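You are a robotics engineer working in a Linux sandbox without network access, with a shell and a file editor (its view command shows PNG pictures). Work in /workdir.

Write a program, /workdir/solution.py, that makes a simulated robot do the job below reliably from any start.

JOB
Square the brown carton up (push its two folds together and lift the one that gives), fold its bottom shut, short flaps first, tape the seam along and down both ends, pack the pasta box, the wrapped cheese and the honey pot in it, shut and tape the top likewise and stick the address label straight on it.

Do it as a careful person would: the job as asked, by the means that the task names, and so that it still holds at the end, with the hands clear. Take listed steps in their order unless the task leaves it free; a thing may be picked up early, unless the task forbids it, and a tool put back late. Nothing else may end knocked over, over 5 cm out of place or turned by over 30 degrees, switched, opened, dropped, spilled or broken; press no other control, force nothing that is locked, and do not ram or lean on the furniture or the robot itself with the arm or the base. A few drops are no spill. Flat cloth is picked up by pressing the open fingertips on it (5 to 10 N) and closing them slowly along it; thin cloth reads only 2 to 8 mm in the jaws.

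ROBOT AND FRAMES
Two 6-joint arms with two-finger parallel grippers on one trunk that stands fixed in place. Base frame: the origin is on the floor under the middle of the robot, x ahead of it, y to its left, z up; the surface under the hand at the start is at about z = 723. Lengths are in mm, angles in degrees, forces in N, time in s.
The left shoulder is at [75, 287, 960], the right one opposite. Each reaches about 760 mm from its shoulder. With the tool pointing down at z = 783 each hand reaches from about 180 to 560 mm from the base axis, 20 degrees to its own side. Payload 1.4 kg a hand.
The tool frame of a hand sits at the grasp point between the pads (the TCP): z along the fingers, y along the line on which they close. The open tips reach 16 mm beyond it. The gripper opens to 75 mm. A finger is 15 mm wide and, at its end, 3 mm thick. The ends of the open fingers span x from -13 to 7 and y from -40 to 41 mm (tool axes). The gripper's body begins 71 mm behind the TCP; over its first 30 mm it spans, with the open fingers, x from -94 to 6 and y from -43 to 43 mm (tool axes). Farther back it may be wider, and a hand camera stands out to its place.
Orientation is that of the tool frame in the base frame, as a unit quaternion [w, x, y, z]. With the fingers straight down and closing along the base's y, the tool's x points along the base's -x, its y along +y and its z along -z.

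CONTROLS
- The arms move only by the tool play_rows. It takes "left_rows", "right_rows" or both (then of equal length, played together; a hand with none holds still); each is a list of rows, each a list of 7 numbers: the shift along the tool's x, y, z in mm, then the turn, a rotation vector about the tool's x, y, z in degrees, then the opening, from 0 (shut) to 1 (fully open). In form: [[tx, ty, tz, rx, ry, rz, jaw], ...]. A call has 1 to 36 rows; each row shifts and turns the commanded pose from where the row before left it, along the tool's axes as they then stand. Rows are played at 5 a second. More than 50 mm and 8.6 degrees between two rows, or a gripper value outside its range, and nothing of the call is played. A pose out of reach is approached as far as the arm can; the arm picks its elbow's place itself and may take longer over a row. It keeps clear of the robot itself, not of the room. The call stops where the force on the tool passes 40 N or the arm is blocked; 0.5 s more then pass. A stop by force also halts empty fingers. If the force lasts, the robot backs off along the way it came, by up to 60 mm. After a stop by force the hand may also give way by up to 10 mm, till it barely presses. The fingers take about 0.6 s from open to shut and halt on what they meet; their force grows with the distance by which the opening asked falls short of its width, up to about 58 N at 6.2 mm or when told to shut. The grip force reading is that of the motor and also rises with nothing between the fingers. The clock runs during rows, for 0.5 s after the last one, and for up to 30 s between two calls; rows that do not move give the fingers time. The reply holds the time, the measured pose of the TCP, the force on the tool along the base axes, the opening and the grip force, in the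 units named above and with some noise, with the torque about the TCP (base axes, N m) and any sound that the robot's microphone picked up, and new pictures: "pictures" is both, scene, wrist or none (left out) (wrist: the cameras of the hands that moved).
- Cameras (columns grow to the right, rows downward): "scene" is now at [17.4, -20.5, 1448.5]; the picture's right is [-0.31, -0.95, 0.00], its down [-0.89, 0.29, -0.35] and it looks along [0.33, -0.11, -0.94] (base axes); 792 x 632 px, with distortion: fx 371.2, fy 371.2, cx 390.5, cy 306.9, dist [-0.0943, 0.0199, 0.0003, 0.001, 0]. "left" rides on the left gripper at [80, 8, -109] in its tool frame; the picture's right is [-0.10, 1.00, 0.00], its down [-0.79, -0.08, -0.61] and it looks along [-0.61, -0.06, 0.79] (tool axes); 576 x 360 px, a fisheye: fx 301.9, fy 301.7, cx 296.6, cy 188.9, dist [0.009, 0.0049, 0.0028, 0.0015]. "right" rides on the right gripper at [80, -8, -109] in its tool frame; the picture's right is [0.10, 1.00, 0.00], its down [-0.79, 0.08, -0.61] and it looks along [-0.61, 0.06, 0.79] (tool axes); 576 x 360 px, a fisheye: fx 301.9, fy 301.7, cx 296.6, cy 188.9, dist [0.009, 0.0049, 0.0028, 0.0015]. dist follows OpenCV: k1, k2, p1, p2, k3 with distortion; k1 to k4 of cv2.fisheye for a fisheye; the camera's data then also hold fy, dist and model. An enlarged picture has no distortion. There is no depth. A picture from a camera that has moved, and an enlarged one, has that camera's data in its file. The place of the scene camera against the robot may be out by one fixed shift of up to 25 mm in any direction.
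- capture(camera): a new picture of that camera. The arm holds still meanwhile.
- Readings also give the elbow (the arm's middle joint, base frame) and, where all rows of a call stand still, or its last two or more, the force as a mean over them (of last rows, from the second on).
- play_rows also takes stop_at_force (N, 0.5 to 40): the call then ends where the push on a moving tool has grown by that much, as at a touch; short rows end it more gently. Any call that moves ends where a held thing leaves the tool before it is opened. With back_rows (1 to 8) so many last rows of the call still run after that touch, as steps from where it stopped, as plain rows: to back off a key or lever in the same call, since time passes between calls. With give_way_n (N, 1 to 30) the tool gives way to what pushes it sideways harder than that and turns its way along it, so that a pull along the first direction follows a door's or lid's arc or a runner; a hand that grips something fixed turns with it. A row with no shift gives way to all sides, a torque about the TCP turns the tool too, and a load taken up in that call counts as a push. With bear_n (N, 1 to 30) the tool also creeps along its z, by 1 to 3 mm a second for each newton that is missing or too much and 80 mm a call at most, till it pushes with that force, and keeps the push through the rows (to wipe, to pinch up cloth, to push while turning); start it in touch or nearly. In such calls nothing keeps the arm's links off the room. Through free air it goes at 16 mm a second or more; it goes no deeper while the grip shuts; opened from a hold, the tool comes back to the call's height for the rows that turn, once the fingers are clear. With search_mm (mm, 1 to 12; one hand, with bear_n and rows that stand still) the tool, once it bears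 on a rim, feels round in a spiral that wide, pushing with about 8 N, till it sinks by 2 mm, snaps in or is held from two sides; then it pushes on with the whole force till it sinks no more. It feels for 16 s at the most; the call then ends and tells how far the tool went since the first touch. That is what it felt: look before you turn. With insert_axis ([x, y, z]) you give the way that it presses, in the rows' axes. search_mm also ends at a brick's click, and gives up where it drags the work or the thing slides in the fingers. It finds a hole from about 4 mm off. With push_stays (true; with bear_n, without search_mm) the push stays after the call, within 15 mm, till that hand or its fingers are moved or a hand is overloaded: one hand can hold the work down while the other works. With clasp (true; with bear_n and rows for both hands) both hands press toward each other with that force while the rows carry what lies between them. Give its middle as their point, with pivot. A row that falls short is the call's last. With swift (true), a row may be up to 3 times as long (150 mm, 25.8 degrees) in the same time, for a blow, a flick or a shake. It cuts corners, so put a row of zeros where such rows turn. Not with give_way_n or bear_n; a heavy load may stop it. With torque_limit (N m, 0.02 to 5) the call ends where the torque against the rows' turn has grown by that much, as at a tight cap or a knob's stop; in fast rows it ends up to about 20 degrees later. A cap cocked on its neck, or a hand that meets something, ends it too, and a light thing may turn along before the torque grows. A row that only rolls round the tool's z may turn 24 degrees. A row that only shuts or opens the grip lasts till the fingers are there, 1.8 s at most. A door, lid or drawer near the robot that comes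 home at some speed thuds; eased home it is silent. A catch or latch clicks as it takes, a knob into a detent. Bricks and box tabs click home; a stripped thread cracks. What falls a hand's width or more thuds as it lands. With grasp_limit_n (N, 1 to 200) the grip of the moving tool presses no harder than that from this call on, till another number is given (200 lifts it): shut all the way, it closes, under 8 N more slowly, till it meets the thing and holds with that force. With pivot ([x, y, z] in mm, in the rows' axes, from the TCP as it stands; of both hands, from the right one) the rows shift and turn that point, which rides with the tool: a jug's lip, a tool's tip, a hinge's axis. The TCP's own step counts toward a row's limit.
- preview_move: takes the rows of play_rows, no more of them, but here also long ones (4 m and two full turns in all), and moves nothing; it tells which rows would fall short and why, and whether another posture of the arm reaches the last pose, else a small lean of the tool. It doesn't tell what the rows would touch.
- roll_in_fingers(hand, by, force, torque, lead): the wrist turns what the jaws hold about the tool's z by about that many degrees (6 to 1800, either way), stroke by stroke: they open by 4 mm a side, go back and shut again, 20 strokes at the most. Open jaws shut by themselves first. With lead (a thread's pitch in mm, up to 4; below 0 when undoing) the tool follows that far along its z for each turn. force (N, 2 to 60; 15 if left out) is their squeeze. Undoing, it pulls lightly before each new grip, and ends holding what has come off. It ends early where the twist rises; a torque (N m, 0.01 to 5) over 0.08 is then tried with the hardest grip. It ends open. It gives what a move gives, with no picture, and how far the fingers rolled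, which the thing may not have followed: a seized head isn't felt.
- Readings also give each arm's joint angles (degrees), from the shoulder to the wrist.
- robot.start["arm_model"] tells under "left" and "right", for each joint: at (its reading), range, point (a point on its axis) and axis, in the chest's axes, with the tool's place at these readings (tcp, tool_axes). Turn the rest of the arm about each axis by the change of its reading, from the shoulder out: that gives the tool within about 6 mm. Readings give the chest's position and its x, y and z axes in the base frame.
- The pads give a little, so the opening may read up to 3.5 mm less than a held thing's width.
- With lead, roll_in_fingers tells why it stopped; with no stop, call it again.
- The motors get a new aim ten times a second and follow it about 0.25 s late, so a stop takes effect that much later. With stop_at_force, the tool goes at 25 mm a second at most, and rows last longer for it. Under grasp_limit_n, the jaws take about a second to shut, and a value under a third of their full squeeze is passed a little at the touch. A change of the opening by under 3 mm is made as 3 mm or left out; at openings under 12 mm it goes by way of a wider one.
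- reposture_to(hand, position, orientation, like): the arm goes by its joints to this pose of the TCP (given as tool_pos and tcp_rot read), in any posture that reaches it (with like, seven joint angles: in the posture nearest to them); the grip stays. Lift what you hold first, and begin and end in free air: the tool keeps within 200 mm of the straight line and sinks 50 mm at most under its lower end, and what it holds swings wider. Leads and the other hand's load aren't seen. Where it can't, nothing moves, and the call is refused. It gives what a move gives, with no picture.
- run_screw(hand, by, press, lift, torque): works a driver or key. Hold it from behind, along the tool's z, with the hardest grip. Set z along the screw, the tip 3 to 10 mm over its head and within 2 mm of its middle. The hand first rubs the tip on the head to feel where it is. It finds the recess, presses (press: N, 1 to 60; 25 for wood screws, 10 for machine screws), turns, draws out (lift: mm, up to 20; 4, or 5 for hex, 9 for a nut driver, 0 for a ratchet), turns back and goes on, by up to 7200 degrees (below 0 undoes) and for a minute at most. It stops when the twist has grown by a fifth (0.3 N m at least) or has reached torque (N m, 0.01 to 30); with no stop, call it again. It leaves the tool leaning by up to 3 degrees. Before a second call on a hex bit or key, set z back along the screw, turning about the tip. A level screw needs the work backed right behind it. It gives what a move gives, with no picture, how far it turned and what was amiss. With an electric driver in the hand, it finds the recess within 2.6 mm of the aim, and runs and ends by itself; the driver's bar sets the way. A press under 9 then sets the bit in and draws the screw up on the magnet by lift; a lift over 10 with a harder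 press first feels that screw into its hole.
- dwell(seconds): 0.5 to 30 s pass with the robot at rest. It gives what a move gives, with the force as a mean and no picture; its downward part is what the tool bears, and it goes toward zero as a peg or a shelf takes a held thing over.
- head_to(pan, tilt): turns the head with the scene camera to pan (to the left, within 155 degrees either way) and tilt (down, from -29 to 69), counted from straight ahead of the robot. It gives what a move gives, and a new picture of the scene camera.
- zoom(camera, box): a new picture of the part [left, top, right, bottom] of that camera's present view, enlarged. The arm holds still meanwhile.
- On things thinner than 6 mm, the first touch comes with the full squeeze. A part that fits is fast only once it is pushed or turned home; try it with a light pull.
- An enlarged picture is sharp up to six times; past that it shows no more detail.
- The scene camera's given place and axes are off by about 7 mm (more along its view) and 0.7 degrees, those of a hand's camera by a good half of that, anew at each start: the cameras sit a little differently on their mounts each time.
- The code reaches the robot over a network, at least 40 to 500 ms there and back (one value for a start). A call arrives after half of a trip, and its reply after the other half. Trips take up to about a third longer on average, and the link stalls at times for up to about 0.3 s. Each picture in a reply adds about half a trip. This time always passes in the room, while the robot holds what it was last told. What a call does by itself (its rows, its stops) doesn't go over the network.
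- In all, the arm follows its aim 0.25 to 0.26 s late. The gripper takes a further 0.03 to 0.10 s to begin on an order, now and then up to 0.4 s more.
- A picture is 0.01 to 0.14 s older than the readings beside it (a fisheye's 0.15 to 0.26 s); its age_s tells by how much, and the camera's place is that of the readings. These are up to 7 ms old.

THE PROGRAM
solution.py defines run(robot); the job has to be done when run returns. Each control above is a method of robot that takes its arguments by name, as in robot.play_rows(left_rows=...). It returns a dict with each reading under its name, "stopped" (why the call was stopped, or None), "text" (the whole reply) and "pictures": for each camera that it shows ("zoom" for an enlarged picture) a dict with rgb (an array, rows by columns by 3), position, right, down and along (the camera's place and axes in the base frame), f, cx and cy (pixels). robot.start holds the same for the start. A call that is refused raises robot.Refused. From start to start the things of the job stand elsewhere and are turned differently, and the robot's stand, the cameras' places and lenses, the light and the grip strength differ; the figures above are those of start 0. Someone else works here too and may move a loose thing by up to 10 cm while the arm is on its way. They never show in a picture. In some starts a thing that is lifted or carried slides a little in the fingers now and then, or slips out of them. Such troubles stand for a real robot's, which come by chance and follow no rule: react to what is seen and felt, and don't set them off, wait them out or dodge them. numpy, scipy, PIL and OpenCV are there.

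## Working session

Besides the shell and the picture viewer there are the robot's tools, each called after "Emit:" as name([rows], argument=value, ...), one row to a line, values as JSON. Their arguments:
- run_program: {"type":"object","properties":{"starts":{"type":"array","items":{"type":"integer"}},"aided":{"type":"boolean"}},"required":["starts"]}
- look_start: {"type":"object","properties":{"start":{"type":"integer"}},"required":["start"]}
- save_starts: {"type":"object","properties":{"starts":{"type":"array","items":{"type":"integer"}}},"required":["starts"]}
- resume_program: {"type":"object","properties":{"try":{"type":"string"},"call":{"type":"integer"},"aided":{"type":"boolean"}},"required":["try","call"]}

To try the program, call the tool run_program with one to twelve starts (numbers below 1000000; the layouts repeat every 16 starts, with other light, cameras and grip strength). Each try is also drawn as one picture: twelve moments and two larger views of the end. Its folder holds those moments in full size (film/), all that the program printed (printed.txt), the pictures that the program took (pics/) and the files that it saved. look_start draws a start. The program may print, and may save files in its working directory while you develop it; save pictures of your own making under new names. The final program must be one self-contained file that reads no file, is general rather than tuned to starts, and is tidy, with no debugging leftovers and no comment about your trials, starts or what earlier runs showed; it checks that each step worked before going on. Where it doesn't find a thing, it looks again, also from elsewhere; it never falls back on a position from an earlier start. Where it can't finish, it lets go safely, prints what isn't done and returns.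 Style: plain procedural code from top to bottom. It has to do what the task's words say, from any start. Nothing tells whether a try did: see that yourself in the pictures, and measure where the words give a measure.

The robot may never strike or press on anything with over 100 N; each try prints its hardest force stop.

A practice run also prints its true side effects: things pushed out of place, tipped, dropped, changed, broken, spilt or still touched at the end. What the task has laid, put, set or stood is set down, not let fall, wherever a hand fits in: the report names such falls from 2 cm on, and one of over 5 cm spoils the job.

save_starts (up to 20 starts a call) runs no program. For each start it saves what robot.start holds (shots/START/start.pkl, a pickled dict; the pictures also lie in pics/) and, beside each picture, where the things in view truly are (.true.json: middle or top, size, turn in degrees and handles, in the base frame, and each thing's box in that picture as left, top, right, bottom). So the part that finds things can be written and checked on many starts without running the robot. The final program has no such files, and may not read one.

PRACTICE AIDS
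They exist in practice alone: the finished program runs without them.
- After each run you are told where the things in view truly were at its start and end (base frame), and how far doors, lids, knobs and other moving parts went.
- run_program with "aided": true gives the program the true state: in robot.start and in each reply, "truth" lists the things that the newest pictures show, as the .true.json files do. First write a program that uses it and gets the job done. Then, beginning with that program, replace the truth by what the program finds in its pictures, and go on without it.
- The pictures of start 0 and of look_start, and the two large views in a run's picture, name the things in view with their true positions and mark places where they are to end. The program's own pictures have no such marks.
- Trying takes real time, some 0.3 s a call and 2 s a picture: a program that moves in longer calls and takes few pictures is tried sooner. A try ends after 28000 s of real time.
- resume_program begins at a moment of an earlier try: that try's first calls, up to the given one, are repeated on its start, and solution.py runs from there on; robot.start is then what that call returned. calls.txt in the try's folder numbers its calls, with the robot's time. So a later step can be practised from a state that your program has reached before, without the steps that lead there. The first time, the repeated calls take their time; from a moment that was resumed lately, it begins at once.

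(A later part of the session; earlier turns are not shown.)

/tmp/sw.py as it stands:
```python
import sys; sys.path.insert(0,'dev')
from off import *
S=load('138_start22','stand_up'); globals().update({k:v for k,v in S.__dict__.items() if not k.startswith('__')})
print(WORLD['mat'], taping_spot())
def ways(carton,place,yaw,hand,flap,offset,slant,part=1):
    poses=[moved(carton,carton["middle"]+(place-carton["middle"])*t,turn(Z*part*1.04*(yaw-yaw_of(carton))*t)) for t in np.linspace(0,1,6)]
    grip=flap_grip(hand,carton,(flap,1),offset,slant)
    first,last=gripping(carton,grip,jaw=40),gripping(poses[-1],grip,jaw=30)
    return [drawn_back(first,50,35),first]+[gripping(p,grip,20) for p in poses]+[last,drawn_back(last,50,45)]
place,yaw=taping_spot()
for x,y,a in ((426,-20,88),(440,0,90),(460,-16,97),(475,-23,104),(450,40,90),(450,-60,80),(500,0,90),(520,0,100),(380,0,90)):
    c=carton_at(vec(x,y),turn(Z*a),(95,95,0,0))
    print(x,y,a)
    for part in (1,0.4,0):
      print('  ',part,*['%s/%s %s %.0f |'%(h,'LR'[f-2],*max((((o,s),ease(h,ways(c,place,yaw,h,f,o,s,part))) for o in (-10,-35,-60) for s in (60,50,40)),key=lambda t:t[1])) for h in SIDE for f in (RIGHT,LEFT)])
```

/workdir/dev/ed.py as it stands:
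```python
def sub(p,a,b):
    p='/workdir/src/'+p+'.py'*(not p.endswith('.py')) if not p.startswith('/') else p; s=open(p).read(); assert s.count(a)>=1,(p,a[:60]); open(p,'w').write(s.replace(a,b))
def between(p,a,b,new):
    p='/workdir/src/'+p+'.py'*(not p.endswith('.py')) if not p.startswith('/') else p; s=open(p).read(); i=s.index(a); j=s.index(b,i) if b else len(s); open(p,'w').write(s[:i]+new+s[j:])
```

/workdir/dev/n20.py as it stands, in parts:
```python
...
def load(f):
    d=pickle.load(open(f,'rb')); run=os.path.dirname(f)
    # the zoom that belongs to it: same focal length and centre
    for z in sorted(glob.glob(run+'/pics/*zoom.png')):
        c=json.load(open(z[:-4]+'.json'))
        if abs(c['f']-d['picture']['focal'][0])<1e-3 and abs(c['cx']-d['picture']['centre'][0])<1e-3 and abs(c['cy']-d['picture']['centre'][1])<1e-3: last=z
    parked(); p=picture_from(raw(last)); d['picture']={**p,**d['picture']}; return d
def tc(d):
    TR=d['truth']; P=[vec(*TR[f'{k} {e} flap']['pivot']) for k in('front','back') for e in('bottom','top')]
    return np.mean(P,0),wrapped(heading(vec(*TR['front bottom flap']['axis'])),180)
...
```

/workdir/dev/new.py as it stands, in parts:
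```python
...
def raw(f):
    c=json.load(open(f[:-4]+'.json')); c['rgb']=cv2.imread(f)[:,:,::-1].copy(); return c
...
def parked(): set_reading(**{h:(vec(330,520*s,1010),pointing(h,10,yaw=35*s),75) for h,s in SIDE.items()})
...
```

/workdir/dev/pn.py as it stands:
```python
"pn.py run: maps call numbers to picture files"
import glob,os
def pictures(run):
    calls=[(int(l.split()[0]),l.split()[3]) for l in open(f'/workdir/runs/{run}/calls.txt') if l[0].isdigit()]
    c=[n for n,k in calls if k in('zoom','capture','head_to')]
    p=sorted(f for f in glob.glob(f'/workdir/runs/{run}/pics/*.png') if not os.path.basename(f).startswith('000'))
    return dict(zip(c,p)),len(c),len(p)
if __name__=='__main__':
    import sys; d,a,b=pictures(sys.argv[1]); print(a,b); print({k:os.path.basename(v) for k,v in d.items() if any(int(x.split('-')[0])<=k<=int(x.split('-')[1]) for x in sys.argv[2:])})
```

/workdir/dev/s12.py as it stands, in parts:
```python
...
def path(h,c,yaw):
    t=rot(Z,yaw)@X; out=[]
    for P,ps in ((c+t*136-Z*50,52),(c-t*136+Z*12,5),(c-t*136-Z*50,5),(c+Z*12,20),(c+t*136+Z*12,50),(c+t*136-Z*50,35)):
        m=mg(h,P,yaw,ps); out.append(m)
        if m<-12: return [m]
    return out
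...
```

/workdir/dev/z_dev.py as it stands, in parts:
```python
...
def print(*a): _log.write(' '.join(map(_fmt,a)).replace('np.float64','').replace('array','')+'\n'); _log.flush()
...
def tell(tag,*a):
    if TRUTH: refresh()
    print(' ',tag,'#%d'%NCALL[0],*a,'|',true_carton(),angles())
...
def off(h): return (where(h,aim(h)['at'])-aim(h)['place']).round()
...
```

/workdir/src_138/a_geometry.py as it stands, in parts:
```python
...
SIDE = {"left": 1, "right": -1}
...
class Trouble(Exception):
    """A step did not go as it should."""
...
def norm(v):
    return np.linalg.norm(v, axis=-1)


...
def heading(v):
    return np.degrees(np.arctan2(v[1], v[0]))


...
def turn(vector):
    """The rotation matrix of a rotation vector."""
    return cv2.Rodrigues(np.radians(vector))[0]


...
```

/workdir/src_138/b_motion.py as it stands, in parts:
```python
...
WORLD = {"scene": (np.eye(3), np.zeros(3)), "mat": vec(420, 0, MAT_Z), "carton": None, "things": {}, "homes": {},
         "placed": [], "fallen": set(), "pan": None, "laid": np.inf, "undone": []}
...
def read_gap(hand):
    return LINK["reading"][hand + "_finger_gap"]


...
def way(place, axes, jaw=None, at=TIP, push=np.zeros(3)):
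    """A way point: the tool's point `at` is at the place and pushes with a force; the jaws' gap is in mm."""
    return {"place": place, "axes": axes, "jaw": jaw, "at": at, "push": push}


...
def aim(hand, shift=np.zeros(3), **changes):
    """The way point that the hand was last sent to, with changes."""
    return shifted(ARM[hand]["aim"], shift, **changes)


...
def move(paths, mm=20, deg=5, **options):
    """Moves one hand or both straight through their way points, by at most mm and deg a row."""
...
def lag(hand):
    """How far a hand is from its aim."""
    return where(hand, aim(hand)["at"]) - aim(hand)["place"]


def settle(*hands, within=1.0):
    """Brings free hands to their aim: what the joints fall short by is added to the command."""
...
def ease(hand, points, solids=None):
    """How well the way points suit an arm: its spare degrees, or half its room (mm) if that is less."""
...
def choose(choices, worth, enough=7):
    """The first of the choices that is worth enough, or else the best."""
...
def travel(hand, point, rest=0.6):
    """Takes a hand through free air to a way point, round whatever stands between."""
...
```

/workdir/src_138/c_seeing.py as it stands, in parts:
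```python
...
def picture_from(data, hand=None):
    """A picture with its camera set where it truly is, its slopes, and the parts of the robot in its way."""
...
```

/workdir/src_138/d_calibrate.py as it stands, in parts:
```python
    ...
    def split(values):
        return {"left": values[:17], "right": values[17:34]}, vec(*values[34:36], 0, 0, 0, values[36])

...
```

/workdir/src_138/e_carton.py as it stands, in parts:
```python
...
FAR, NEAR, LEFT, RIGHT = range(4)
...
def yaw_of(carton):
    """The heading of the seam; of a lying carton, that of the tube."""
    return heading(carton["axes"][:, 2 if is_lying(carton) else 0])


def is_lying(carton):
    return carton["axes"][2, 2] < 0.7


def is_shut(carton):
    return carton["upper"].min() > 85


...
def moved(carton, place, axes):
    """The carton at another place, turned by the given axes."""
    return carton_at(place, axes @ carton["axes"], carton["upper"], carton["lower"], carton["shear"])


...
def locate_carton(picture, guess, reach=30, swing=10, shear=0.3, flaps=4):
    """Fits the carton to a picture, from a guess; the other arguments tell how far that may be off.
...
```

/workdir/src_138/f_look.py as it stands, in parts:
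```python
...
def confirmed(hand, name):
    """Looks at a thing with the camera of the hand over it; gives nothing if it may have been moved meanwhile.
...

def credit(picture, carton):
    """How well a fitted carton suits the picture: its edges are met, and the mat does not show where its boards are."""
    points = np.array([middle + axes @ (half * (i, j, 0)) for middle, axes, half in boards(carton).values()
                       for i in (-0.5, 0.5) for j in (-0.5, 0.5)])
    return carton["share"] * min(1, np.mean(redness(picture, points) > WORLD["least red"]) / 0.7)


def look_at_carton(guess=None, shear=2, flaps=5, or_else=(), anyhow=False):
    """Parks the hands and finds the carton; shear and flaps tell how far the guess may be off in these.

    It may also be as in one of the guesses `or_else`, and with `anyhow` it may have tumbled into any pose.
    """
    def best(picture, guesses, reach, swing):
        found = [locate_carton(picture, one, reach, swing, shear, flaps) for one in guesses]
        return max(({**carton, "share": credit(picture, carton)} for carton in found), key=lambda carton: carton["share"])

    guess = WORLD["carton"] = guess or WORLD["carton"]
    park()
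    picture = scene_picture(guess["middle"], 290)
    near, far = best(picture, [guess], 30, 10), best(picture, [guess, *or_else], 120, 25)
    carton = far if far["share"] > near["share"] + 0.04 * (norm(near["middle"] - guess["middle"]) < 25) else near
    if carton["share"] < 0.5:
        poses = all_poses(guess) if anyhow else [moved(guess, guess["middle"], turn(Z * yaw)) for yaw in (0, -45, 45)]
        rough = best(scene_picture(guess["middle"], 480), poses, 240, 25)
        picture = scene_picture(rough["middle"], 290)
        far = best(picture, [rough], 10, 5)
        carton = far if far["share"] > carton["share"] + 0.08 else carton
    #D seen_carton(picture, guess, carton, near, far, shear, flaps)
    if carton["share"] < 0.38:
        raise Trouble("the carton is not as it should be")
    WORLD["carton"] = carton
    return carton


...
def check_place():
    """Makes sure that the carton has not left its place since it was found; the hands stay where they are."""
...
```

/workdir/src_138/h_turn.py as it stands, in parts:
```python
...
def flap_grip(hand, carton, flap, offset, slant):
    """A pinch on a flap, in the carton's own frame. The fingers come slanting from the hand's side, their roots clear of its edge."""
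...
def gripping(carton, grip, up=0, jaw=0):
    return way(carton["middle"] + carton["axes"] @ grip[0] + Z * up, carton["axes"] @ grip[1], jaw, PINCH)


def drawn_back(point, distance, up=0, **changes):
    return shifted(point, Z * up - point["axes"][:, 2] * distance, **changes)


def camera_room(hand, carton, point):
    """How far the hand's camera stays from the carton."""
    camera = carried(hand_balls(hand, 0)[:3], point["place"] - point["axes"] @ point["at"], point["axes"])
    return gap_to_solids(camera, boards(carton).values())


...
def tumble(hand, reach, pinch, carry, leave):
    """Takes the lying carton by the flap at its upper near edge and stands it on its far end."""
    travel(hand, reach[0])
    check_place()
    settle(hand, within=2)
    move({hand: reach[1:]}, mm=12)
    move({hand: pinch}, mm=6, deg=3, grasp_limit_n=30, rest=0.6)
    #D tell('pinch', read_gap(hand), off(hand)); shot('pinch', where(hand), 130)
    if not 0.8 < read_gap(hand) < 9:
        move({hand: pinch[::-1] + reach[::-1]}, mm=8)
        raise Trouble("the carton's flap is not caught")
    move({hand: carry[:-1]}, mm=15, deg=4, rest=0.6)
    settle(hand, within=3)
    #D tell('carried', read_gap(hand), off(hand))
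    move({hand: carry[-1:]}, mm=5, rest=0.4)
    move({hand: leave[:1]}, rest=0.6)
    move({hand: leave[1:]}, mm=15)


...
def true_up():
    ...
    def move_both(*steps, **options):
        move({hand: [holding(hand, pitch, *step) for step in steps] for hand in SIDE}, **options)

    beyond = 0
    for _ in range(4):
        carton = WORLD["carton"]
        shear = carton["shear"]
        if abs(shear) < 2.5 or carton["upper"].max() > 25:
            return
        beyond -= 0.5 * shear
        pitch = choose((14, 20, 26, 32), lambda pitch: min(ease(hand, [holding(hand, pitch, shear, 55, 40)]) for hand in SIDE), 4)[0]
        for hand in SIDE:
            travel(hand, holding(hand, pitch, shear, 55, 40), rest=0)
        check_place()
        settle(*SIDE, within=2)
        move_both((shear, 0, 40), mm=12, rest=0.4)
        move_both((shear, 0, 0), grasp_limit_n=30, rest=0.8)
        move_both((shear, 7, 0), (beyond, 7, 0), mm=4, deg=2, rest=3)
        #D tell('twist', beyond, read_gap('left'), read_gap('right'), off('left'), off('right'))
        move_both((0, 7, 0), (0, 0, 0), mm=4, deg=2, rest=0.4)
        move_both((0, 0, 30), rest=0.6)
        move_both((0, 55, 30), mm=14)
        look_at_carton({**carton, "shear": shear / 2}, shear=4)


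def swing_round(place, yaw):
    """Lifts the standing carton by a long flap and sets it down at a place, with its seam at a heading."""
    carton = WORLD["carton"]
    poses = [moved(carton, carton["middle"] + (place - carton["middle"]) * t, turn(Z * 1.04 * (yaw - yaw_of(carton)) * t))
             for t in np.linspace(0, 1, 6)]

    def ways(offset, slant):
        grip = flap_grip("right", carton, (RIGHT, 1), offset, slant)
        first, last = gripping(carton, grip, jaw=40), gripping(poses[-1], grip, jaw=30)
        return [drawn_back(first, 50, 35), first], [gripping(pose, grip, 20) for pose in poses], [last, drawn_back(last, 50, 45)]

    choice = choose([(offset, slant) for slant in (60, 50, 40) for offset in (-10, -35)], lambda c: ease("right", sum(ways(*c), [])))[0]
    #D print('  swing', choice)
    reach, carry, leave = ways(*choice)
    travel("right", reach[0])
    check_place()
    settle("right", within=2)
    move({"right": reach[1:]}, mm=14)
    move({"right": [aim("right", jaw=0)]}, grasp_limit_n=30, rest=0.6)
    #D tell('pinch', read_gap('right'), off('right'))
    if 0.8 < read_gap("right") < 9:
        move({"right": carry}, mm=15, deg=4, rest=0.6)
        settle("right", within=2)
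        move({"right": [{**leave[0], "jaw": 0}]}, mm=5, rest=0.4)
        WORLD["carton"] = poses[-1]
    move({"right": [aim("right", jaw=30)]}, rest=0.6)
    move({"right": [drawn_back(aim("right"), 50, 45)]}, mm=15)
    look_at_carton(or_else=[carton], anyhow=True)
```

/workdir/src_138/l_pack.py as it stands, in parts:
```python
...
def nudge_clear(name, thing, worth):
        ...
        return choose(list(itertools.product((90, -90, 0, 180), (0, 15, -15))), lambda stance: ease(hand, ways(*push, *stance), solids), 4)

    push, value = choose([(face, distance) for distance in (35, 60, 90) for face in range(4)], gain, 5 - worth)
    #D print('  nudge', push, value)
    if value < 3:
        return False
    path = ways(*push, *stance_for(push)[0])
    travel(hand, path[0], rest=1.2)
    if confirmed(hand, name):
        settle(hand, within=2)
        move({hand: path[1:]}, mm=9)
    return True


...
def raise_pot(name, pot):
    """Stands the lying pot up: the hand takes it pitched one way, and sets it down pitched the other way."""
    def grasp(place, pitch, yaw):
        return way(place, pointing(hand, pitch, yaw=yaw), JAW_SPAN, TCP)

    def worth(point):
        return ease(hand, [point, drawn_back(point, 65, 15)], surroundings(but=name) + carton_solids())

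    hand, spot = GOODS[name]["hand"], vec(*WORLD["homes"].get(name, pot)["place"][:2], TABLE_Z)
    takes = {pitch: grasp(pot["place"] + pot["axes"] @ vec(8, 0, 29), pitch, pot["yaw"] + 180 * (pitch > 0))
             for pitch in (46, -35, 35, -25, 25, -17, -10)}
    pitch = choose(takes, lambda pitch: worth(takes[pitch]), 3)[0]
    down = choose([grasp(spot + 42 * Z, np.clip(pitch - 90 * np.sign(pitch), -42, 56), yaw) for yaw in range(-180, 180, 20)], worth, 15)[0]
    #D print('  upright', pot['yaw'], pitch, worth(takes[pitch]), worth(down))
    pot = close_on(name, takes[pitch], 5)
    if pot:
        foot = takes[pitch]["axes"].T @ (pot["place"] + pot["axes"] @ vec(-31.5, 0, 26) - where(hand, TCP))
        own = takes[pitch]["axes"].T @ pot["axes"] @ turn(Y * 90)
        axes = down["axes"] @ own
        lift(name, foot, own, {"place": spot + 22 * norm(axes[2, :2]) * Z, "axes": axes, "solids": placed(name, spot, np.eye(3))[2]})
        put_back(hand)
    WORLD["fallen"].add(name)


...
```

```bash
cd /workdir && python3 - <<'E'
exec(open('dev/ed.py').read())
sub('f_look','''def credit(picture, carton):''','''def sheared(carton):
    """Till one of its ends is shut, the standing carton may have sheared either way."""
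    loose = not is_lying(carton) and not is_shut(carton) and carton["lower"].min() < 85
    return [{**carton, "shear": shear} for shear in (-10, 10) if loose]


def credit(picture, carton):''')
sub('f_look','best(picture, [guess, *or_else], 120, 25)','best(picture, [guess, *or_else, *sheared(guess)], 120, 25)')
sub('h_turn','''        move_both((shear, 7, 0), (beyond, 7, 0), mm=4, deg=2, rest=3)
        #D tell('twist', beyond, read_gap('left'), read_gap('right'), off('left'), off('right'))
        move_both((0, 7, 0), (0, 0, 0), mm=4, deg=2, rest=0.4)
        move_both((0, 0, 30), rest=0.6)
        move_both((0, 55, 30), mm=14)
        look_at_carton({**carton, "shear": shear / 2}, shear=4)
''','''        if all(has_flap(hand) for hand in SIDE):
            beyond -= 0.5 * shear
            move_both((shear, 7, 0), (beyond, 7, 0), mm=4, deg=2, rest=3)
            #D tell('twist', beyond, read_gap('left'), read_gap('right'), off('left'), off('right'))
            move_both((0, 7, 0), (0, 0, 0), mm=4, deg=2, rest=0.4)
            shear /= 2
        move({hand: [aim(hand, jaw=30)] for hand in SIDE}, rest=0.6)
        move({hand: [aim(hand, 55 * Z)] for hand in SIDE}, mm=14)
        look_at_carton({**carton, "shear": shear}, shear=4, flaps=(12, 12, 5, 5))
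''')
sub('h_turn','''            return
        beyond -= 0.5 * shear
        pitch''','''            return
        pitch''')
sub('h_turn','''def camera_room(''','''def has_flap(hand):
    return 0.8 < read_gap(hand) < 9


def camera_room(''')
sub('h_turn','if not 0.8 < read_gap(hand) < 9:','if not has_flap(hand):')
between('h_turn','def swing_round',None,'''def swing_round(place, yaw):
    """Lifts the standing carton by a long flap and sets it down at a place, with its seam at a heading.

    If the right hand cannot do that, the left one only brings it to the place.
    """
    def ways(hand, flap, offset, slant):
        grip, poses = flap_grip(hand, carton, (flap, 1), offset, slant), stages(hand)
        first, last = gripping(carton, grip, jaw=40), gripping(poses[-1], grip, jaw=30)
        return [drawn_back(first, 50, 35), first], [gripping(pose, grip, 20) for pose in poses], [last, drawn_back(last, 50, 45)]

    def stages(hand):
        twist = 1.04 * (yaw - yaw_of(carton)) * (hand == "right")
        return [moved(carton, carton["middle"] + (place - carton["middle"]) * t, turn(Z * twist * t)) for t in np.linspace(0, 1, 6)]

    carton = WORLD["carton"]
    grips = [(hand, flap, offset, slant) for hand, flap in (("right", RIGHT), ("left", LEFT), ("right", LEFT))
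             for slant in (60, 50, 40) for offset in (-10, -35)]
    grip, worth = choose(grips, lambda grip: ease(grip[0], sum(ways(*grip), [])))
    #D print('  swing', grip, worth)
    if worth < -5:
        raise Trouble("the carton's flaps are out of reach")
    hand, (reach, carry, leave) = grip[0], ways(*grip)
    travel(hand, reach[0])
    check_place()
    settle(hand, within=2)
    move({hand: reach[1:]}, mm=14)
    move({hand: [aim(hand, jaw=0)]}, grasp_limit_n=30, rest=0.6)
    #D tell('pinch', read_gap(hand), off(hand))
    if has_flap(hand):
        move({hand: carry}, mm=15, deg=4, rest=0.6)
        settle(hand, within=2)
        move({hand: [{**leave[0], "jaw": 0}]}, mm=5, rest=0.4)
        WORLD["carton"] = stages(hand)[-1]
    move({hand: [aim(hand, jaw=30)]}, rest=0.6)
    move({hand: [drawn_back(aim(hand), 50, 45)]}, mm=15)
    look_at_carton(or_else=[carton], anyhow=True)
''')
sub('l_pack','''    if confirmed(hand, name):
        move({hand: [grasp]}, mm=8, rest=0.4)''','''    if norm(lag(hand)) < 8 and confirmed(hand, name):
        move({hand: [grasp]}, mm=8, rest=0.4)''')
sub('l_pack','''    pitch = choose(takes, lambda pitch: worth(takes[pitch]), 3)[0]
''','''    pitch, room = choose(takes, lambda pitch: worth(takes[pitch]), 3)
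    if room < -3:
        raise Trouble(f"the fingers find no room at the lying {name}")
''')
E
cat dev/new.py | head -20; grep -h "swing" runs/1[0-3]*_*/log.txt | sort | uniq -c
```

```text
"offline: loads the new sources"
import glob,json,pickle,sys,time,os
for _f in sorted(glob.glob('/workdir/src/[a-y]_*.py')): exec(compile(open(_f).read(),_f,'exec'))
np.set_printoptions(precision=1,suppress=True,linewidth=220)
def raw(f):
    c=json.load(open(f[:-4]+'.json')); c['rgb']=cv2.imread(f)[:,:,::-1].copy(); return c
def blank():
    for h in SIDE: ARM[h].update(errors=np.zeros(17),trim=np.zeros(6),load=None)
    WORLD['scene']=(np.eye(3),np.zeros(3))
def set_reading(**poses):
    r=LINK['reading']=LINK['reading'] or {}
    for h,(p,R,g) in poses.items():
        x,y,z,w=Rotation.from_matrix(R).as_quat(); r.update({h+'_tool_pos':list(p),h+'_tcp_rot':[w,x,y,z],h+'_finger_gap':g})
def parked(): set_reading(**{h:(vec(330,520*s,1010),pointing(h,10,yaw=35*s),75) for h,s in SIDE.items()})
def rgb_of(pic): return (255*(np.clip(np.exp(pic['light'])-12,0,255)/255)**0.7).astype(np.uint8)
def overlay(pic,pts,solids=(),size=400,pad=30,mark=True):
    seen=in_view(pic,pts,solids); uv=project(pic,pts); ok=uv[seen] if seen.sum()>3 else uv; lo,hi=ok.min(0)-pad,ok.max(0)+pad; c=(lo+hi)/2; s=size/(hi-lo).max()
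    im=cv2.warpAffine(rgb_of(pic),np.array([[s,0,size/2-s*c[0]],[0,s,size/2-s*c[1]]]),(size,size),flags=cv2.INTER_AREA)
    for u,v in (uv[seen]-c)*s+size/2:
        if mark: cv2.circle(im,(int(u*8),int(v*8)),8,(255,255,0),-1,cv2.LINE_AA,3)
     39   swing (-10, 40)
     27   swing (-10, 60)
      1   swing (-10, 60) 11
      5   swing (-10, 60) 12
      1   swing (-10, 60) 14
      3   swing (-10, 60) 15
      2   swing (-10, 60) 16
      1   swing (-10, 60) 17
      2   swing (-10, 60) 18
      5   swing (-10, 60) 19
      4   swing (-10, 60) 20
      7   swing (-10, 60) 21
      6   swing (-10, 60) 22
      5   swing (-10, 60) 23
      3   swing (-10, 60) 24
      3   swing (-10, 60) 25
      1   swing (-10, 60) 26
      6   swing (-10, 60) 27
      2   swing (-10, 60) 29
      2   swing (-10, 60) 3
      3   swing (-10, 60) 30
      1   swing (-10, 60) 36
      1   swing (-10, 60) 5
      3   swing (-10, 60) 7
      3   swing (-10, 60) 8
      2   swing (-10, 60) 9
```

```bash
cd /workdir && python3 - <<'E'
exec(open('dev/ed.py').read())
between('h_turn','def swing_round','    travel(hand, reach[0])\n    check_place()\n    settle(hand, within=2)\n    move({hand: reach[1:]}, mm=14)','''def swing_round(place, yaw):
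    """Lifts the standing carton by a long flap and sets it down at a place, with its seam at a heading.

    If the right hand cannot reach its flap, the left one brings the carton there and makes only a part of the turn.
    """
    def stages(part):
        twist = part * (yaw - yaw_of(carton))
        return [moved(carton, carton["middle"] + (place - carton["middle"]) * t, turn(Z * twist * t)) for t in np.linspace(0, 1, 6)]

    def ways(hand, flap, part, offset, slant):
        grip, poses = flap_grip(hand, carton, (flap, 1), offset, slant), stages(part)
        first, last = gripping(carton, grip, jaw=40), gripping(poses[-1], grip, jaw=30)
        return [drawn_back(first, 50, 35), first], [gripping(pose, grip, 20) for pose in poses], [last, drawn_back(last, 50, 45)]

    def worth(choice):
        return min(ease(choice[0], sum(ways(*choice), [])), 7 if choice[0] == "right" else 2)

    carton, holds = WORLD["carton"], (("right", RIGHT, 1.04), ("left", LEFT, 0.2), ("left", LEFT, 0))
    choice, value = choose([(*hold, offset, slant) for hold in holds for slant in (60, 50, 40) for offset in (-10, -35)], worth)
    #D print('  swing', choice, value)
    if value < -5:
        raise Trouble("the carton's flaps are out of reach")
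    hand, (reach, carry, leave) = choice[0], ways(*choice)
''')
sub('h_turn','WORLD["carton"] = stages(hand)[-1]','WORLD["carton"] = stages(choice[2])[-1]')
E
cat > /tmp/t1.py <<'E'
exec(open('/workdir/dev/n20.py').read().split("if __name__")[0])
import pn
def load2(f):
    d=pickle.load(open(f,'rb')); run=os.path.dirname(f)
    for z in sorted(glob.glob(run+'/pics/*zoom.json')):
        c=json.load(open(z))
        if abs(c['f']-d['picture']['focal'][0])<1e-3 and abs(c['cx']-d['picture']['centre'][0])<1e-3 and abs(c['cy']-d['picture']['centre'][1])<1e-3 and int(os.path.basename(z)[:3])<=d['call']*1.25: last=z
    parked(); p=picture_from(raw(last[:-5]+'.png')); d['picture']={**p,**d['picture']}; return d
for f in sys.argv[1:]:
    d=pickle.load(open(f,'rb')); g=d['guess']
    if not sheared(g): continue
    st=pickle.load(open(os.path.dirname(f)+'/mark_survey.pkl','rb')); WORLD['least red']=st['WORLD']['least red']
    d=load2(f); P=d['picture']; t=time.time()
    def best(gs,r,s):
        return max(({**c,'share':credit(P,c)} for c in [locate_carton(P,o,r,s,d['shear'],d['flaps']) for o in gs]),key=lambda c:c['share'])
    a,b=best([g],30,10),best([g,*sheared(g)],120,25); c=b if b['share']>a['share']+0.04*(norm(a['middle']-g['middle'])<25) else a
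    o=d['found']; print(f[5:],'%.2f -> %.2f'%(o['share'],c['share']),'err',(o['middle']-tc(d)[0])[:2].round(),(c['middle']-tc(d)[0])[:2].round(),'sh %.0f %.0f'%(o['shear'],c['shear']),'wall %.0f'%d['truth']['left wall']['now'],c['upper'].round(),'%.1fs'%(time.time()-t),flush=True)
E
PYTHONPATH=dev python3 /tmp/t1.py runs/138_start22/d1[3-9]*_carton.pkl runs/138_start22/d211_carton.pkl runs/138_start{17,18,19,205}/d1[1-9]*_carton.pkl; sed -i 's/^for x,y,a in .*/for x,y,a in ((460,-16,97),(475,-23,104),(500,0,90),(520,0,100),(450,-60,120),(480,40,60)):/; s/(1,0.4,0)/(1.04,0.2,0)/' /tmp/sw.py; python3 /tmp/sw.py
```

```text
[411.9 -14.6 723. ] (array([406.,  30.,   0.]), np.float64(16.0))
460 -16 97
   1.04 left/R (-60, 40) -48 | left/L (-60, 40) -55 | right/R (-10, 60) -12 | right/L (-10, 60) 23 |
   0.2 left/R (-10, 50) -17 | left/L (-10, 60) 13 | right/R (-10, 60) -12 | right/L (-10, 60) 23 |
   0 left/R (-35, 60) 26 | left/L (-10, 50) 37 | right/R (-10, 60) -12 | right/L (-10, 60) 23 |
475 -23 104
   1.04 left/R (-60, 40) -48 | left/L (-60, 40) -55 | right/R (-10, 40) -15 | right/L (-10, 50) 1 |
   0.2 left/R (-10, 60) 3 | left/L (-10, 60) 26 | right/R (-10, 40) -15 | right/L (-10, 50) 1 |
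   0 left/R (-35, 60) 35 | left/L (-10, 50) 35 | right/R (-10, 40) -15 | right/L (-10, 50) 1 |
500 0 90
   1.04 left/R (-60, 40) -48 | left/L (-60, 40) -55 | right/R (-10, 60) -12 | right/L (-10, 60) 33 |
   0.2 left/R (-10, 40) -20 | left/L (-10, 50) 2 | right/R (-10, 60) -12 | right/L (-10, 60) 32 |
   0 left/R (-10, 60) -11 | left/L (-10, 60) 33 | right/R (-10, 60) -12 | right/L (-10, 60) 33 |
520 0 100
   1.04 left/R (-60, 40) -48 | left/L (-60, 40) -55 | right/R (-10, 60) -12 | right/L (-10, 60) 8 |
   0.2 left/R (-10, 60) -14 | left/L (-10, 60) 19 | right/R (-10, 60) -12 | right/L (-10, 60) 8 |
   0 left/R (-10, 60) -11 | left/L (-10, 50) 36 | right/R (-10, 60) -12 | right/L (-10, 60) 8 |
450 -60 120
   1.04 left/R (-60, 40) -48 | left/L (-60, 40) -55 | right/R (-10, 40) -28 | right/L (-10, 40) -25 |
   0.2 left/R (-10, 60) 34 | left/L (-10, 50) 37 | right/R (-10, 40) -28 | right/L (-10, 40) -25 |
   0 left/R (-10, 60) 47 | left/L (-10, 40) 38 | right/R (-10, 40) -28 | right/L (-10, 40) -25 |
480 40 60
   1.04 left/R (-60, 40) -47 | left/L (-60, 40) -55 | right/R (-10, 50) 39 | right/L (-10, 60) 42 |
   0.2 left/R (-10, 40) -32 | left/L (-10, 40) -38 | right/R (-35, 50) 44 | right/L (-10, 50) 42 |
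   0 left/R (-10, 40) -28 | left/L (-10, 40) -38 | right/R (-10, 60) 48 | right/L (-35, 40) 41 |Traceback (most recent call last):
  File "/tmp/t1.py", line 1, in <module>
    exec(open('/workdir/dev/n20.py').read().split("if __name__")[0])
    ~~~~^^^^^^^^^^^^^^^^^^^^^^^^^^^^^^^^^^^^^^^^^^^^^^^^^^^^^^^^^^^^
  File "<string>", line 1, in <module>
  File "<string>", line 3, in <module>
  File "/workdir/src/a_geometry.py", line 10, in <module>
    import cv2
ModuleNotFoundError: No module named 'cv2'
```

```bash
cd /workdir && sed -i '/^import pn/d' /tmp/t1.py; time python3 /tmp/t1.py runs/138_start22/d1[3-9]*_carton.pkl runs/138_start22/d211_carton.pkl runs/138_start{17,18,19,205}/d1[1-9]*_carton.pkl
```

```text
138_start22/d135_carton.pkl 0.58 -> 0.83 err [ 3. 27.] [2. 0.] sh -7 12 wall 77 [ 1. -2. -1.  0.] 3.6s
138_start22/d150_carton.pkl 0.55 -> 0.81 err [ 2. 21.] [2. 0.] sh -8 7 wall 83 [-2. -0. -0.  0.] 3.5s
138_start22/d165_carton.pkl 0.73 -> 0.73 err [1. 1.] [1. 1.] sh 3 3 wall 87 [ 2.  1. -2. -0.] 3.7s
138_start22/d178_carton.pkl 0.78 -> 0.78 err [1. 0.] [1. 0.] sh 3 3 wall 87 [ 8. -0. -2. -0.] 3.7s
138_start22/d194_carton.pkl 0.74 -> 0.74 err [0. 1.] [0. 1.] sh 2 2 wall 88 [ 7. -2. -2. -0.] 3.6s
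138_start22/d211_carton.pkl 0.81 -> 0.81 err [2. 1.] [2. 1.] sh 2 2 wall 88 [103. 104.  -2.  -3.] 4.6s
138_start17/d162_carton.pkl 0.75 -> 0.75 err [-35.  26.] [-35.  26.] sh 0 0 wall 90 [-1. -2.  2. -1.] 3.8s
138_start17/d180_carton.pkl 0.68 -> 0.68 err [6. 2.] [6. 2.] sh 0 0 wall 90 [94. 94.  1. -1.] 4.5s
138_start17/d194_carton.pkl 0.74 -> 0.74 err [7. 4.] [7. 4.] sh -1 -1 wall 92 [99. 95. -1. -3.] 3.7s
138_start18/d134_carton.pkl 0.79 -> 0.79 err [0. 1.] [0. 1.] sh 0 0 wall 90 [-2. -1.  3. -3.] 3.5s
138_start18/d152_carton.pkl 0.69 -> 0.69 err [1. 1.] [1. 1.] sh 1 1 wall 89 [94. 96.  2. -3.] 4.2s
138_start18/d165_carton.pkl 0.76 -> 0.76 err [1. 1.] [1. 1.] sh 2 2 wall 88 [98. 95. -1. -2.] 3.6s
138_start18/d180_carton.pkl 0.73 -> 0.73 err [1. 3.] [1. 3.] sh 3 3 wall 88 [97. 95. 57. 52.] 3.7s
138_start18/d197_carton.pkl 0.70 -> 0.23 err [1. 3.] [1. 3.] sh 3 3 wall 88 [97. 95. 72. 57.] 3.4s
138_start19/d118_carton.pkl 0.75 -> 0.75 err [-1. -6.] [-1. -6.] sh -0 -0 wall 90 [ 0. -1.  2. -3.] 3.5s
138_start19/d136_carton.pkl 0.68 -> 0.68 err [-0. -6.] [-0. -6.] sh 0 0 wall 90 [96. 96. -0. -2.] 4.5s
138_start19/d149_carton.pkl 0.70 -> 0.70 err [ 2. -6.] [ 2. -6.] sh -2 -2 wall 92 [100.  97.  -2.  -3.] 3.9s
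138_start19/d164_carton.pkl 0.74 -> 0.74 err [-0. -5.] [-0. -5.] sh 0 0 wall 90 [98. 96. 56. 53.] 3.8s
138_start19/d180_carton.pkl 0.75 -> 0.75 err [-0. -4.] [-0. -4.] sh 0 0 wall 90 [98. 96. 57. 52.] 3.4s
138_start205/d171_carton.pkl 0.81 -> 0.81 err [ 3. -1.] [ 3. -1.] sh 1 1 wall 89 [-1. -2.  3. -1.] 3.6s
138_start205/d188_carton.pkl 0.71 -> 0.71 err [ 3. -0.] [ 3. -0.] sh 1 1 wall 89 [96. 95.  1. -1.] 4.4s
real	1m21.648s
user	1m20.571s
sys	0m0.883s
```

```bash
cd /workdir && grep -h "inhand" runs/138_*/log.txt | cut -c1-170 | head -50; grep -h "held lifted\|  grip #" runs/138_*/log.txt | cut -c1-120 | head -40
```

```text
  inhand 4.5 0.33 21.8 ('true', ([ 39.6,  -0.1, -27.3]), ([-81.5,  16.5,  46.6]))
  inhand 4.8 0.31 21.8 ('true', ([ 40.3,  -1.4, -25.6]), ([-80.6,  17. ,  46.7]))
  inhand 5.3 0.61 21.8 ('true', ([ 33.3,  -4.5, -20.3]), ([-82. ,  16.1,  45.4]))
  inhand 5.3 0.52 21.8 ('true', ([ 37.5,  -1.1, -24.8]), ([-81.5,  18.6,  46.2]))
  inhand 4.5 0.54 21.8 ('true', ([ 35.8,  -0.3, -24. ]), ([-81. ,  18.2,  47.3]))
  inhand 4.5 0.46 21.8 ('true', ([ 38.2,   0.3, -24.8]), ([-80.4,  17.4,  48.3]))
  inhand 5.3 0.75 21.8 ('true', ([ 37.6,  -3.9, -24.8]), ([-80.9,  16.9,  47.3]))
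  inhand 5.3 0.80 21.8 ('true', ([ 37.1,  -0.7, -27.2]), ([-80.2,  19.5,  47.8]))
  inhand 5.3 0.64 21.8 ('true', ([ 28.8,   9.1, -20.4]), ([-80.3,  19. ,  46.3]))
  inhand 5.0 0.52 21.8 ('true', ([ 31.4,   7.3, -18.6]), ([-81.3,  17.8,  46.8]))
  inhand 5.3 0.89 21.8 ('true', ([ 35.6,  -0.8, -13.1]), ([-81.2,  16. ,  46.8]))
  inhand 5.3 0.94 21.8 ('true', ([ 33.5,   1.8, -18. ]), ([-81. ,  19.7,  46.9]))
  inhand 4.0 0.62 21.7 ('true', ([ 39.8,   0.5, -26.1]), ([-80.7,  17.5,  46.4]))
  inhand 4.3 0.57 21.7 ('true', ([ 42.3,   0.4, -26.5]), ([-80.8,  16.4,  47. ]))
  inhand 4.8 0.69 21.7 ('true', ([ 38.3,  -7.8, -19.7]), ([-81.7,  16.1,  45.9]))
  inhand 4.5 0.60 21.7 ('true', ([ 43.5,  -2.3, -23.7]), ([-81.6,  18.6,  46.2]))
  inhand 4.8 0.53 21.8 ('true', ([ 34. ,   1.1, -23.6]), ([-80.7,  18.1,  46.2]))
  inhand 4.8 0.45 21.8 ('true', ([ 36.1,   1.1, -23.4]), ([-80.4,  18.3,  46.7]))
  inhand 6.3 0.80 21.8 ('true', ([ 37.6,  -5. , -20.5]), ([-82.2,  15.5,  46.6]))
  inhand 5.8 0.76 21.8 ('true', ([ 37.1,  -0.2, -26.4]), ([-80.3,  19.9,  47. ]))
  inhand 3.5 0.51 21.8 ('true', ([ 34. ,   2.7, -23.1]), ([-81.5,  16.4,  47.3]))
  inhand 3.8 0.46 21.8 ('true', ([ 35.4,   2.2, -23.5]), ([-80.4,  16.2,  47.5]))
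  inhand 3.8 0.77 21.8 ('true', ([ 33.9,  -0.3, -18.3]), ([-81.7,  15.2,  45.9]))
  inhand 3.8 0.84 21.8 ('true', ([ 35. ,   3.8, -22.1]), ([-80.9,  18.8,  46.5]))
  inhand 12.0 0.58 21.9 ('true', ([ 45.4,  -3.7, -21.8]), ([-86.3,  17.9,  35.3]))
  inhand 11.8 0.53 21.9 ('true', ([ 47.5,  -2.3, -22. ]), ([-86.3,  18.1,  35.8]))
  inhand 11.5 0.63 21.9 ('true', ([ 43.7,  -6.9, -14.4]), ([-87.2,  17. ,  35.1]))
  inhand 12.0 0.79 21.9 ('true', ([ 47.5,  -2.2, -18. ]), ([-87.1,  18.6,  35.7]))
  inhand 5.0 0.52 21.7 ('true', ([ 29.4,  -2.5, -20.2]), ([-80.4,  18. ,  46.7]))
  inhand 5.5 0.45 21.7 ('true', ([ 31. ,  -3.9, -19. ]), ([-81. ,  17.1,  48. ]))
  inhand 9.8 0.70 21.7 ('true', ([ 25.7,   3.4, -23. ]), ([-75.4,  16.3,  53.9]))
  inhand 9.3 0.69 21.7 ('true', ([ 26.5,   4.8, -24.1]), ([-76.6,  20.8,  52.5]))
  inhand 4.5 0.49 21.8 ('true', ([ 32.7,   1.9, -22.7]), ([-81.4,  17.9,  46.7]))
  inhand 4.8 0.43 21.8 ('true', ([ 34.9,   2. , -22.3]), ([-81.3,  17.9,  46.9]))
  inhand 5.3 0.71 21.8 ('true', ([ 35.6,  -4.9, -19. ]), ([-81.3,  15.9,  46.4]))
  inhand 4.8 0.52 21.8 ('true', ([ 36. ,   0.1, -23.5]), ([-80.7,  18.2,  46.1]))
  grip #381 51.3 [ 0.  1. -0.] 11.0 | [399. -20. 776.] yaw 12 wall 90 B 97 99 91 91 T 1 -1 -28 -29
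  held lifted #384 in hand [ 8. -5. 13.] model [ 3.  0. 13.] tilt 0 [ 1.  2. -3.] 51.3 ('true', ([146., 378.,  50.]), -3
  grip #482 50.0 [ 0. -1. -1.] 5.9 | [399. -21. 776.] yaw 12 wall 90 B 97 98 91 91 T 1 1 -28 -28
  held lifted #485 in hand [ 3. -5. 12.] model [ 3.  0. 12.] tilt 0 [ 0. -2. -1.] 50.0 ('true', ([-23., 317.,  44.]), -8
  grip #525 51.3 [ 1. -1.  1.] 15.6 | [386.  -6. 776.] yaw 10 wall 90 B 90 90 90 90 T -1 1 -27 -28
  held lifted #528 in hand [19.  1.  5.] model [12.  0. 11.] tilt 1 [ 1. -2. -1.] 51.3 ('true', ([-202., -488.,   54.]),
  grip #355 51.1 [ 2.  1. -1.] 12.7 | [419.  26. 776.] yaw 14 wall 88 B 96 96 90 90 T 1 -1 -30 -29
  held lifted #358 in hand [ 8. -0. 13.] model [ 5.  0. 13.] tilt 0 [ 1.  2. -5.] 51.1 ('true', ([131., 268.,  48.]), 1,
  grip #390 58.9 [ 1. -1.  1.] 9.7 | [420.  28. 776.] yaw 14 wall 88 B 96 90 90 90 T 1 -1 -30 -29
  held lifted #393 in hand [ 9.  6. 32.] model [ 4.  0. 14.] tilt 4 [ 2. -2. -2.] 54.2 ('true', ([ 19., -35., 136.]), 1,
  grip #432 49.9 [-0. -0. -3.] 9.1 | [420.  26. 776.] yaw 14 wall 88 B 95 90 90 90 T 1 -1 -30 -28
  held lifted #435 in hand [ 2. -1. 11.] model [ 2.  0. 10.] tilt 0 [-0. -0. -5.] 49.9 ('true', ([ 58., 400.,  42.]), -8
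  grip #464 51.7 [1. 1. 1.] 11.6 | [420.  26. 776.] yaw 14 wall 88 B 90 90 90 90 T 1 -1 -30 -28
  held lifted #467 in hand [16. -1. 10.] model [13.  0. 11.] tilt 1 [ 0.  1. -5.] 51.7 ('true', ([  10., -444.,   48.]),
  grip #340 52.4 [-2. -0. -3.] 9.8 | [420.  34. 776.] yaw 17 wall 90 B 97 99 91 91 T 1 -1 -28 -28
  held lifted #343 in hand [-8.  6. 13.] model [ 2.  0. 11.] tilt 4 [ 1. -1. -8.] 52.3 ('true', ([260., 319.,  50.]), 88
  grip #385 50.1 [0. 0. 1.] 5.4 | [422.  32. 776.] yaw 16 wall 90 B 96 93 91 91 T 1 -1 -28 -28
  held lifted #388 in hand [ 3.  7. 14.] model [ 3.  0. 13.] tilt 0 [ 2. -0. -2.] 50.1 ('true', ([ 66., 408.,  40.]), 35
  grip #417 50.1 [  5.   2. -10.] 6.2 | [422.  32. 776.] yaw 16 wall 90 B 90 90 90 90 T 1 -1 -28 -28
  held lifted #420 in hand [4. 5. 6.] model [5. 0. 3.] tilt 0 [ 12.  -2. -12.] 50.1 ('true', ([  8.,  14., 142.]), 1, 0)
  grip #454 51.2 [ 0. -0. -1.] 17.5 | [422.  32. 776.] yaw 16 wall 90 B 90 90 90 90 T -1 -1 -28 -28
  held lifted #457 in hand [ 8.  7. 15.] model [10.  0. 10.] tilt 0 [ 2. -1. -2.] 51.2 ('true', ([-123., -403.,   54.]),
  grip #364 50.9 [-1.  2. -0.] 13.3 | [399. -23. 776.] yaw 13 wall 90 B 97 97 91 91 T 1 0 -29 -28
  held lifted #367 in hand [  1. -10.  15.] model [ 1.  0. 14.] tilt 0 [ 1.  1. -2.] 50.9 ('true', ([ 36., 280.,  52.]),
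  grip #413 50.2 [ 2.  0. -0.] 6.8 | [399. -23. 776.] yaw 13 wall 90 B 95 90 90 90 T 0 0 -29 -27
  held lifted #416 in hand [13. -3. 12.] model [ 5.  0. 12.] tilt 0 [ 1. -1. -0.] 50.2 ('true', ([ 17., 435.,  42.]), -2
  grip #450 51.7 [2. 0. 0.] 14.9 | [399. -23. 776.] yaw 13 wall 90 B 90 90 90 90 T -2 0 -29 -27
  held lifted #453 in hand [19. -0.  5.] model [13.  0. 10.] tilt 0 [ 1. -0.  1.] 51.7 ('true', ([-107., -511.,   56.]),
  grip #387 63.1 [0. 0. 0.] 10.7 | [400.  28. 776.] yaw 16 wall 91 B 96 99 91 90 T 1 -1 -28 -28
  grip #426 51.2 [ 0. -0. -1.] 11.8 | [395.  36. 776.] yaw 10 wall 91 B 95 98 91 90 T 1 -1 -28 -28
  held lifted #429 in hand [-0.  7. 14.] model [-0.  0. 13.] tilt 0 [ 0. -1. -5.] 51.2 ('true', ([149., 313.,  50.]), 80
  grip #508 49.9 [ 1.  0. -0.] 9.7 | [387.  28. 776.] yaw 8 wall 91 B 95 98 91 90 T 1 -1 -27 -28
  held lifted #511 in hand [ 9.  2. 12.] model [ 3.  0. 12.] tilt 0 [ 2.  0. -3.] 49.9 ('true', ([ -8., 264.,  42.]), 15
  grip #548 51.4 [1. 1. 0.] 14.7 | [383.  30. 776.] yaw 7 wall 91 B 94 90 90 90 T -1 -1 -26 -27
  held lifted #551 in hand [12.  1. 10.] model [12.  0. 10.] tilt 0 [ 1. -1. -0.] 51.4 ('true', ([ -64., -459.,   56.]),
  grip #333 51.2 [ 0. -0.  0.] 13.2 | [406.  34. 776.] yaw 12 wall 88 B 96 96 90 90 T 1 -1 -29 -27
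  held lifted #336 in hand [ 4.  1. 15.] model [ 3.  0. 14.] tilt 0 [ 1.  1. -3.] 51.2 ('true', ([ 56., 348.,  50.]), -7
  grip #364 64.2 [ 2.  0. -0.] 12.7 | [406.  34. 776.] yaw 12 wall 88 B 96 96 90 90 T 1 -1 -29 -27
  grip #394 63.7 [1. 0. 1.] 10.9 | [406.  34. 776.] yaw 12 wall 88 B 96 96 90 90 T 1 -1 -29 -27
  grip #476 49.9 [ 0. -1. -1.] 6.1 | [406.  34. 776.] yaw 12 wall 88 B 96 96 90 90 T 1 -1 -29 -27
```

```bash
cd /workdir && grep -l "grip #387 63.1\|grip #364 64.2" runs/138_*/log.txt; for f in $(grep -l "grip #387 63.1" runs/138_*/log.txt); do sed -n '/MARK turn_over/,$p' $f | cut -c1-200 | head -32; done
```

```text
runs/138_start205/log.txt
runs/138_start21/log.txt
MARK turn_over 363 t 904 11:46
  still 0.82 102 [-0.   0.1  0. ]
  spread #370 [-2. -5.  0.] [-7.  2.  3.] | [400.  28. 776.] yaw 16 wall 91 B 96 100 91 90 T 1 -1 -50 -49
  carton #375 [404.  28. 776.] yaw 15 sh 1 [ -1.  -0. -30. -31.] 0.80 0.80 c1.00 | [400.  28. 776.] yaw 16 wall 91 B 96 99 91 90 T 1 -1 -28 -28
  saw pasta b 1 [478. 285.] -93 err [ 7. -1.] -1 0.74 0.76 111
  grasp pasta box -92.9 0 -24 2.0
  nudge (0, 35) 2.6
  saw pasta b 0 [478. 285.] -93 err [ 7. -1.] -1 0.80 0.42 111
     shift [ 0.4 -0.   0. ]
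  saw pasta b 0 [478. 287.] -93 err [7. 1.] -1 0.79 0.44 109
     shift [0.4 1.3 0. ]
  down [0. 0. 0.]
  grip #387 63.1 [0. 0. 0.] 10.7 | [400.  28. 776.] yaw 16 wall 91 B 96 99 91 90 T 1 -1 -28 -28
  TEXT 388 stopped in row 6 (left hand): the held thing left the tool; the commanded pose is now the measured one
RETRY pack 389 the left hand has lost its hold
  fail #390 [ 0.  0. -0.] [ 2.  3. -1.] [-1.  0.  1.] [ 0. -0. -1.] | [400.  28. 776.] yaw 16 wall 91 B 96 99 91 90 T 1 -1 -28 -28
   goods pas (([156., 223., -26.]), 71, 0) z750 wra (([ 13., 267., -36.]), 7, 0) z740 hon (([-149., -435.,  -24.]), 23, 0) z751
Trouble while pack: the left hand has lost its hold.
  carton #398 [404.  28. 776.] yaw 15 sh 1 [ -1.  -0. -30. -31.] 0.79 0.79 c1.00 | [400.  28. 776.] yaw 16 wall 91 B 96 99 91 90 T 1 -1 -28 -28
  carton #399 [404.  28. 776.] yaw 15 sh 1 [ -1.  -0. -30. -31.] 0.80 0.80 c1.00 | [400.  28. 776.] yaw 16 wall 91 B 96 99 91 90 T 1 -1 -28 -28
  floor tipped pasta box [-35.   48.7 -43. ] -0.0 0.68 0.09 78 ('true', ([156., 223., -26.]), 71, 0)
  saw pasta b 1 [497. 284.] 87 err [ 7. -1.] -0 0.75 0.70 111
   as pasta box
  grasp pasta box -93.5 18 0 -3.3
  nudge (0, 90) 4.7
  saw pasta b 0 [497. 287.] 87 err [7. 2.] -0 0.86 0.13 18
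     shift [0.2 3.  0. ]
  carton #411 [393.  38. 776.] yaw 10 sh 1 [ -2.   0. -27. -30.] 0.82 0.82 c1.00 | [395.  36. 776.] yaw 10 wall 91 B 95 98 91 90 T 1 -1 -28 -28
  floor pasta box [-11.5  22.8 -43. ] -91.3 0.42 0.13 97 ('true', ([164., 312., -26.]), 80, 0)
  saw pasta b 1 [510. 370.] 89 err [ 7. -1.] -1 0.70 0.74 111
   as pasta box
  grasp pasta box 89.1 0 0 2.4
```

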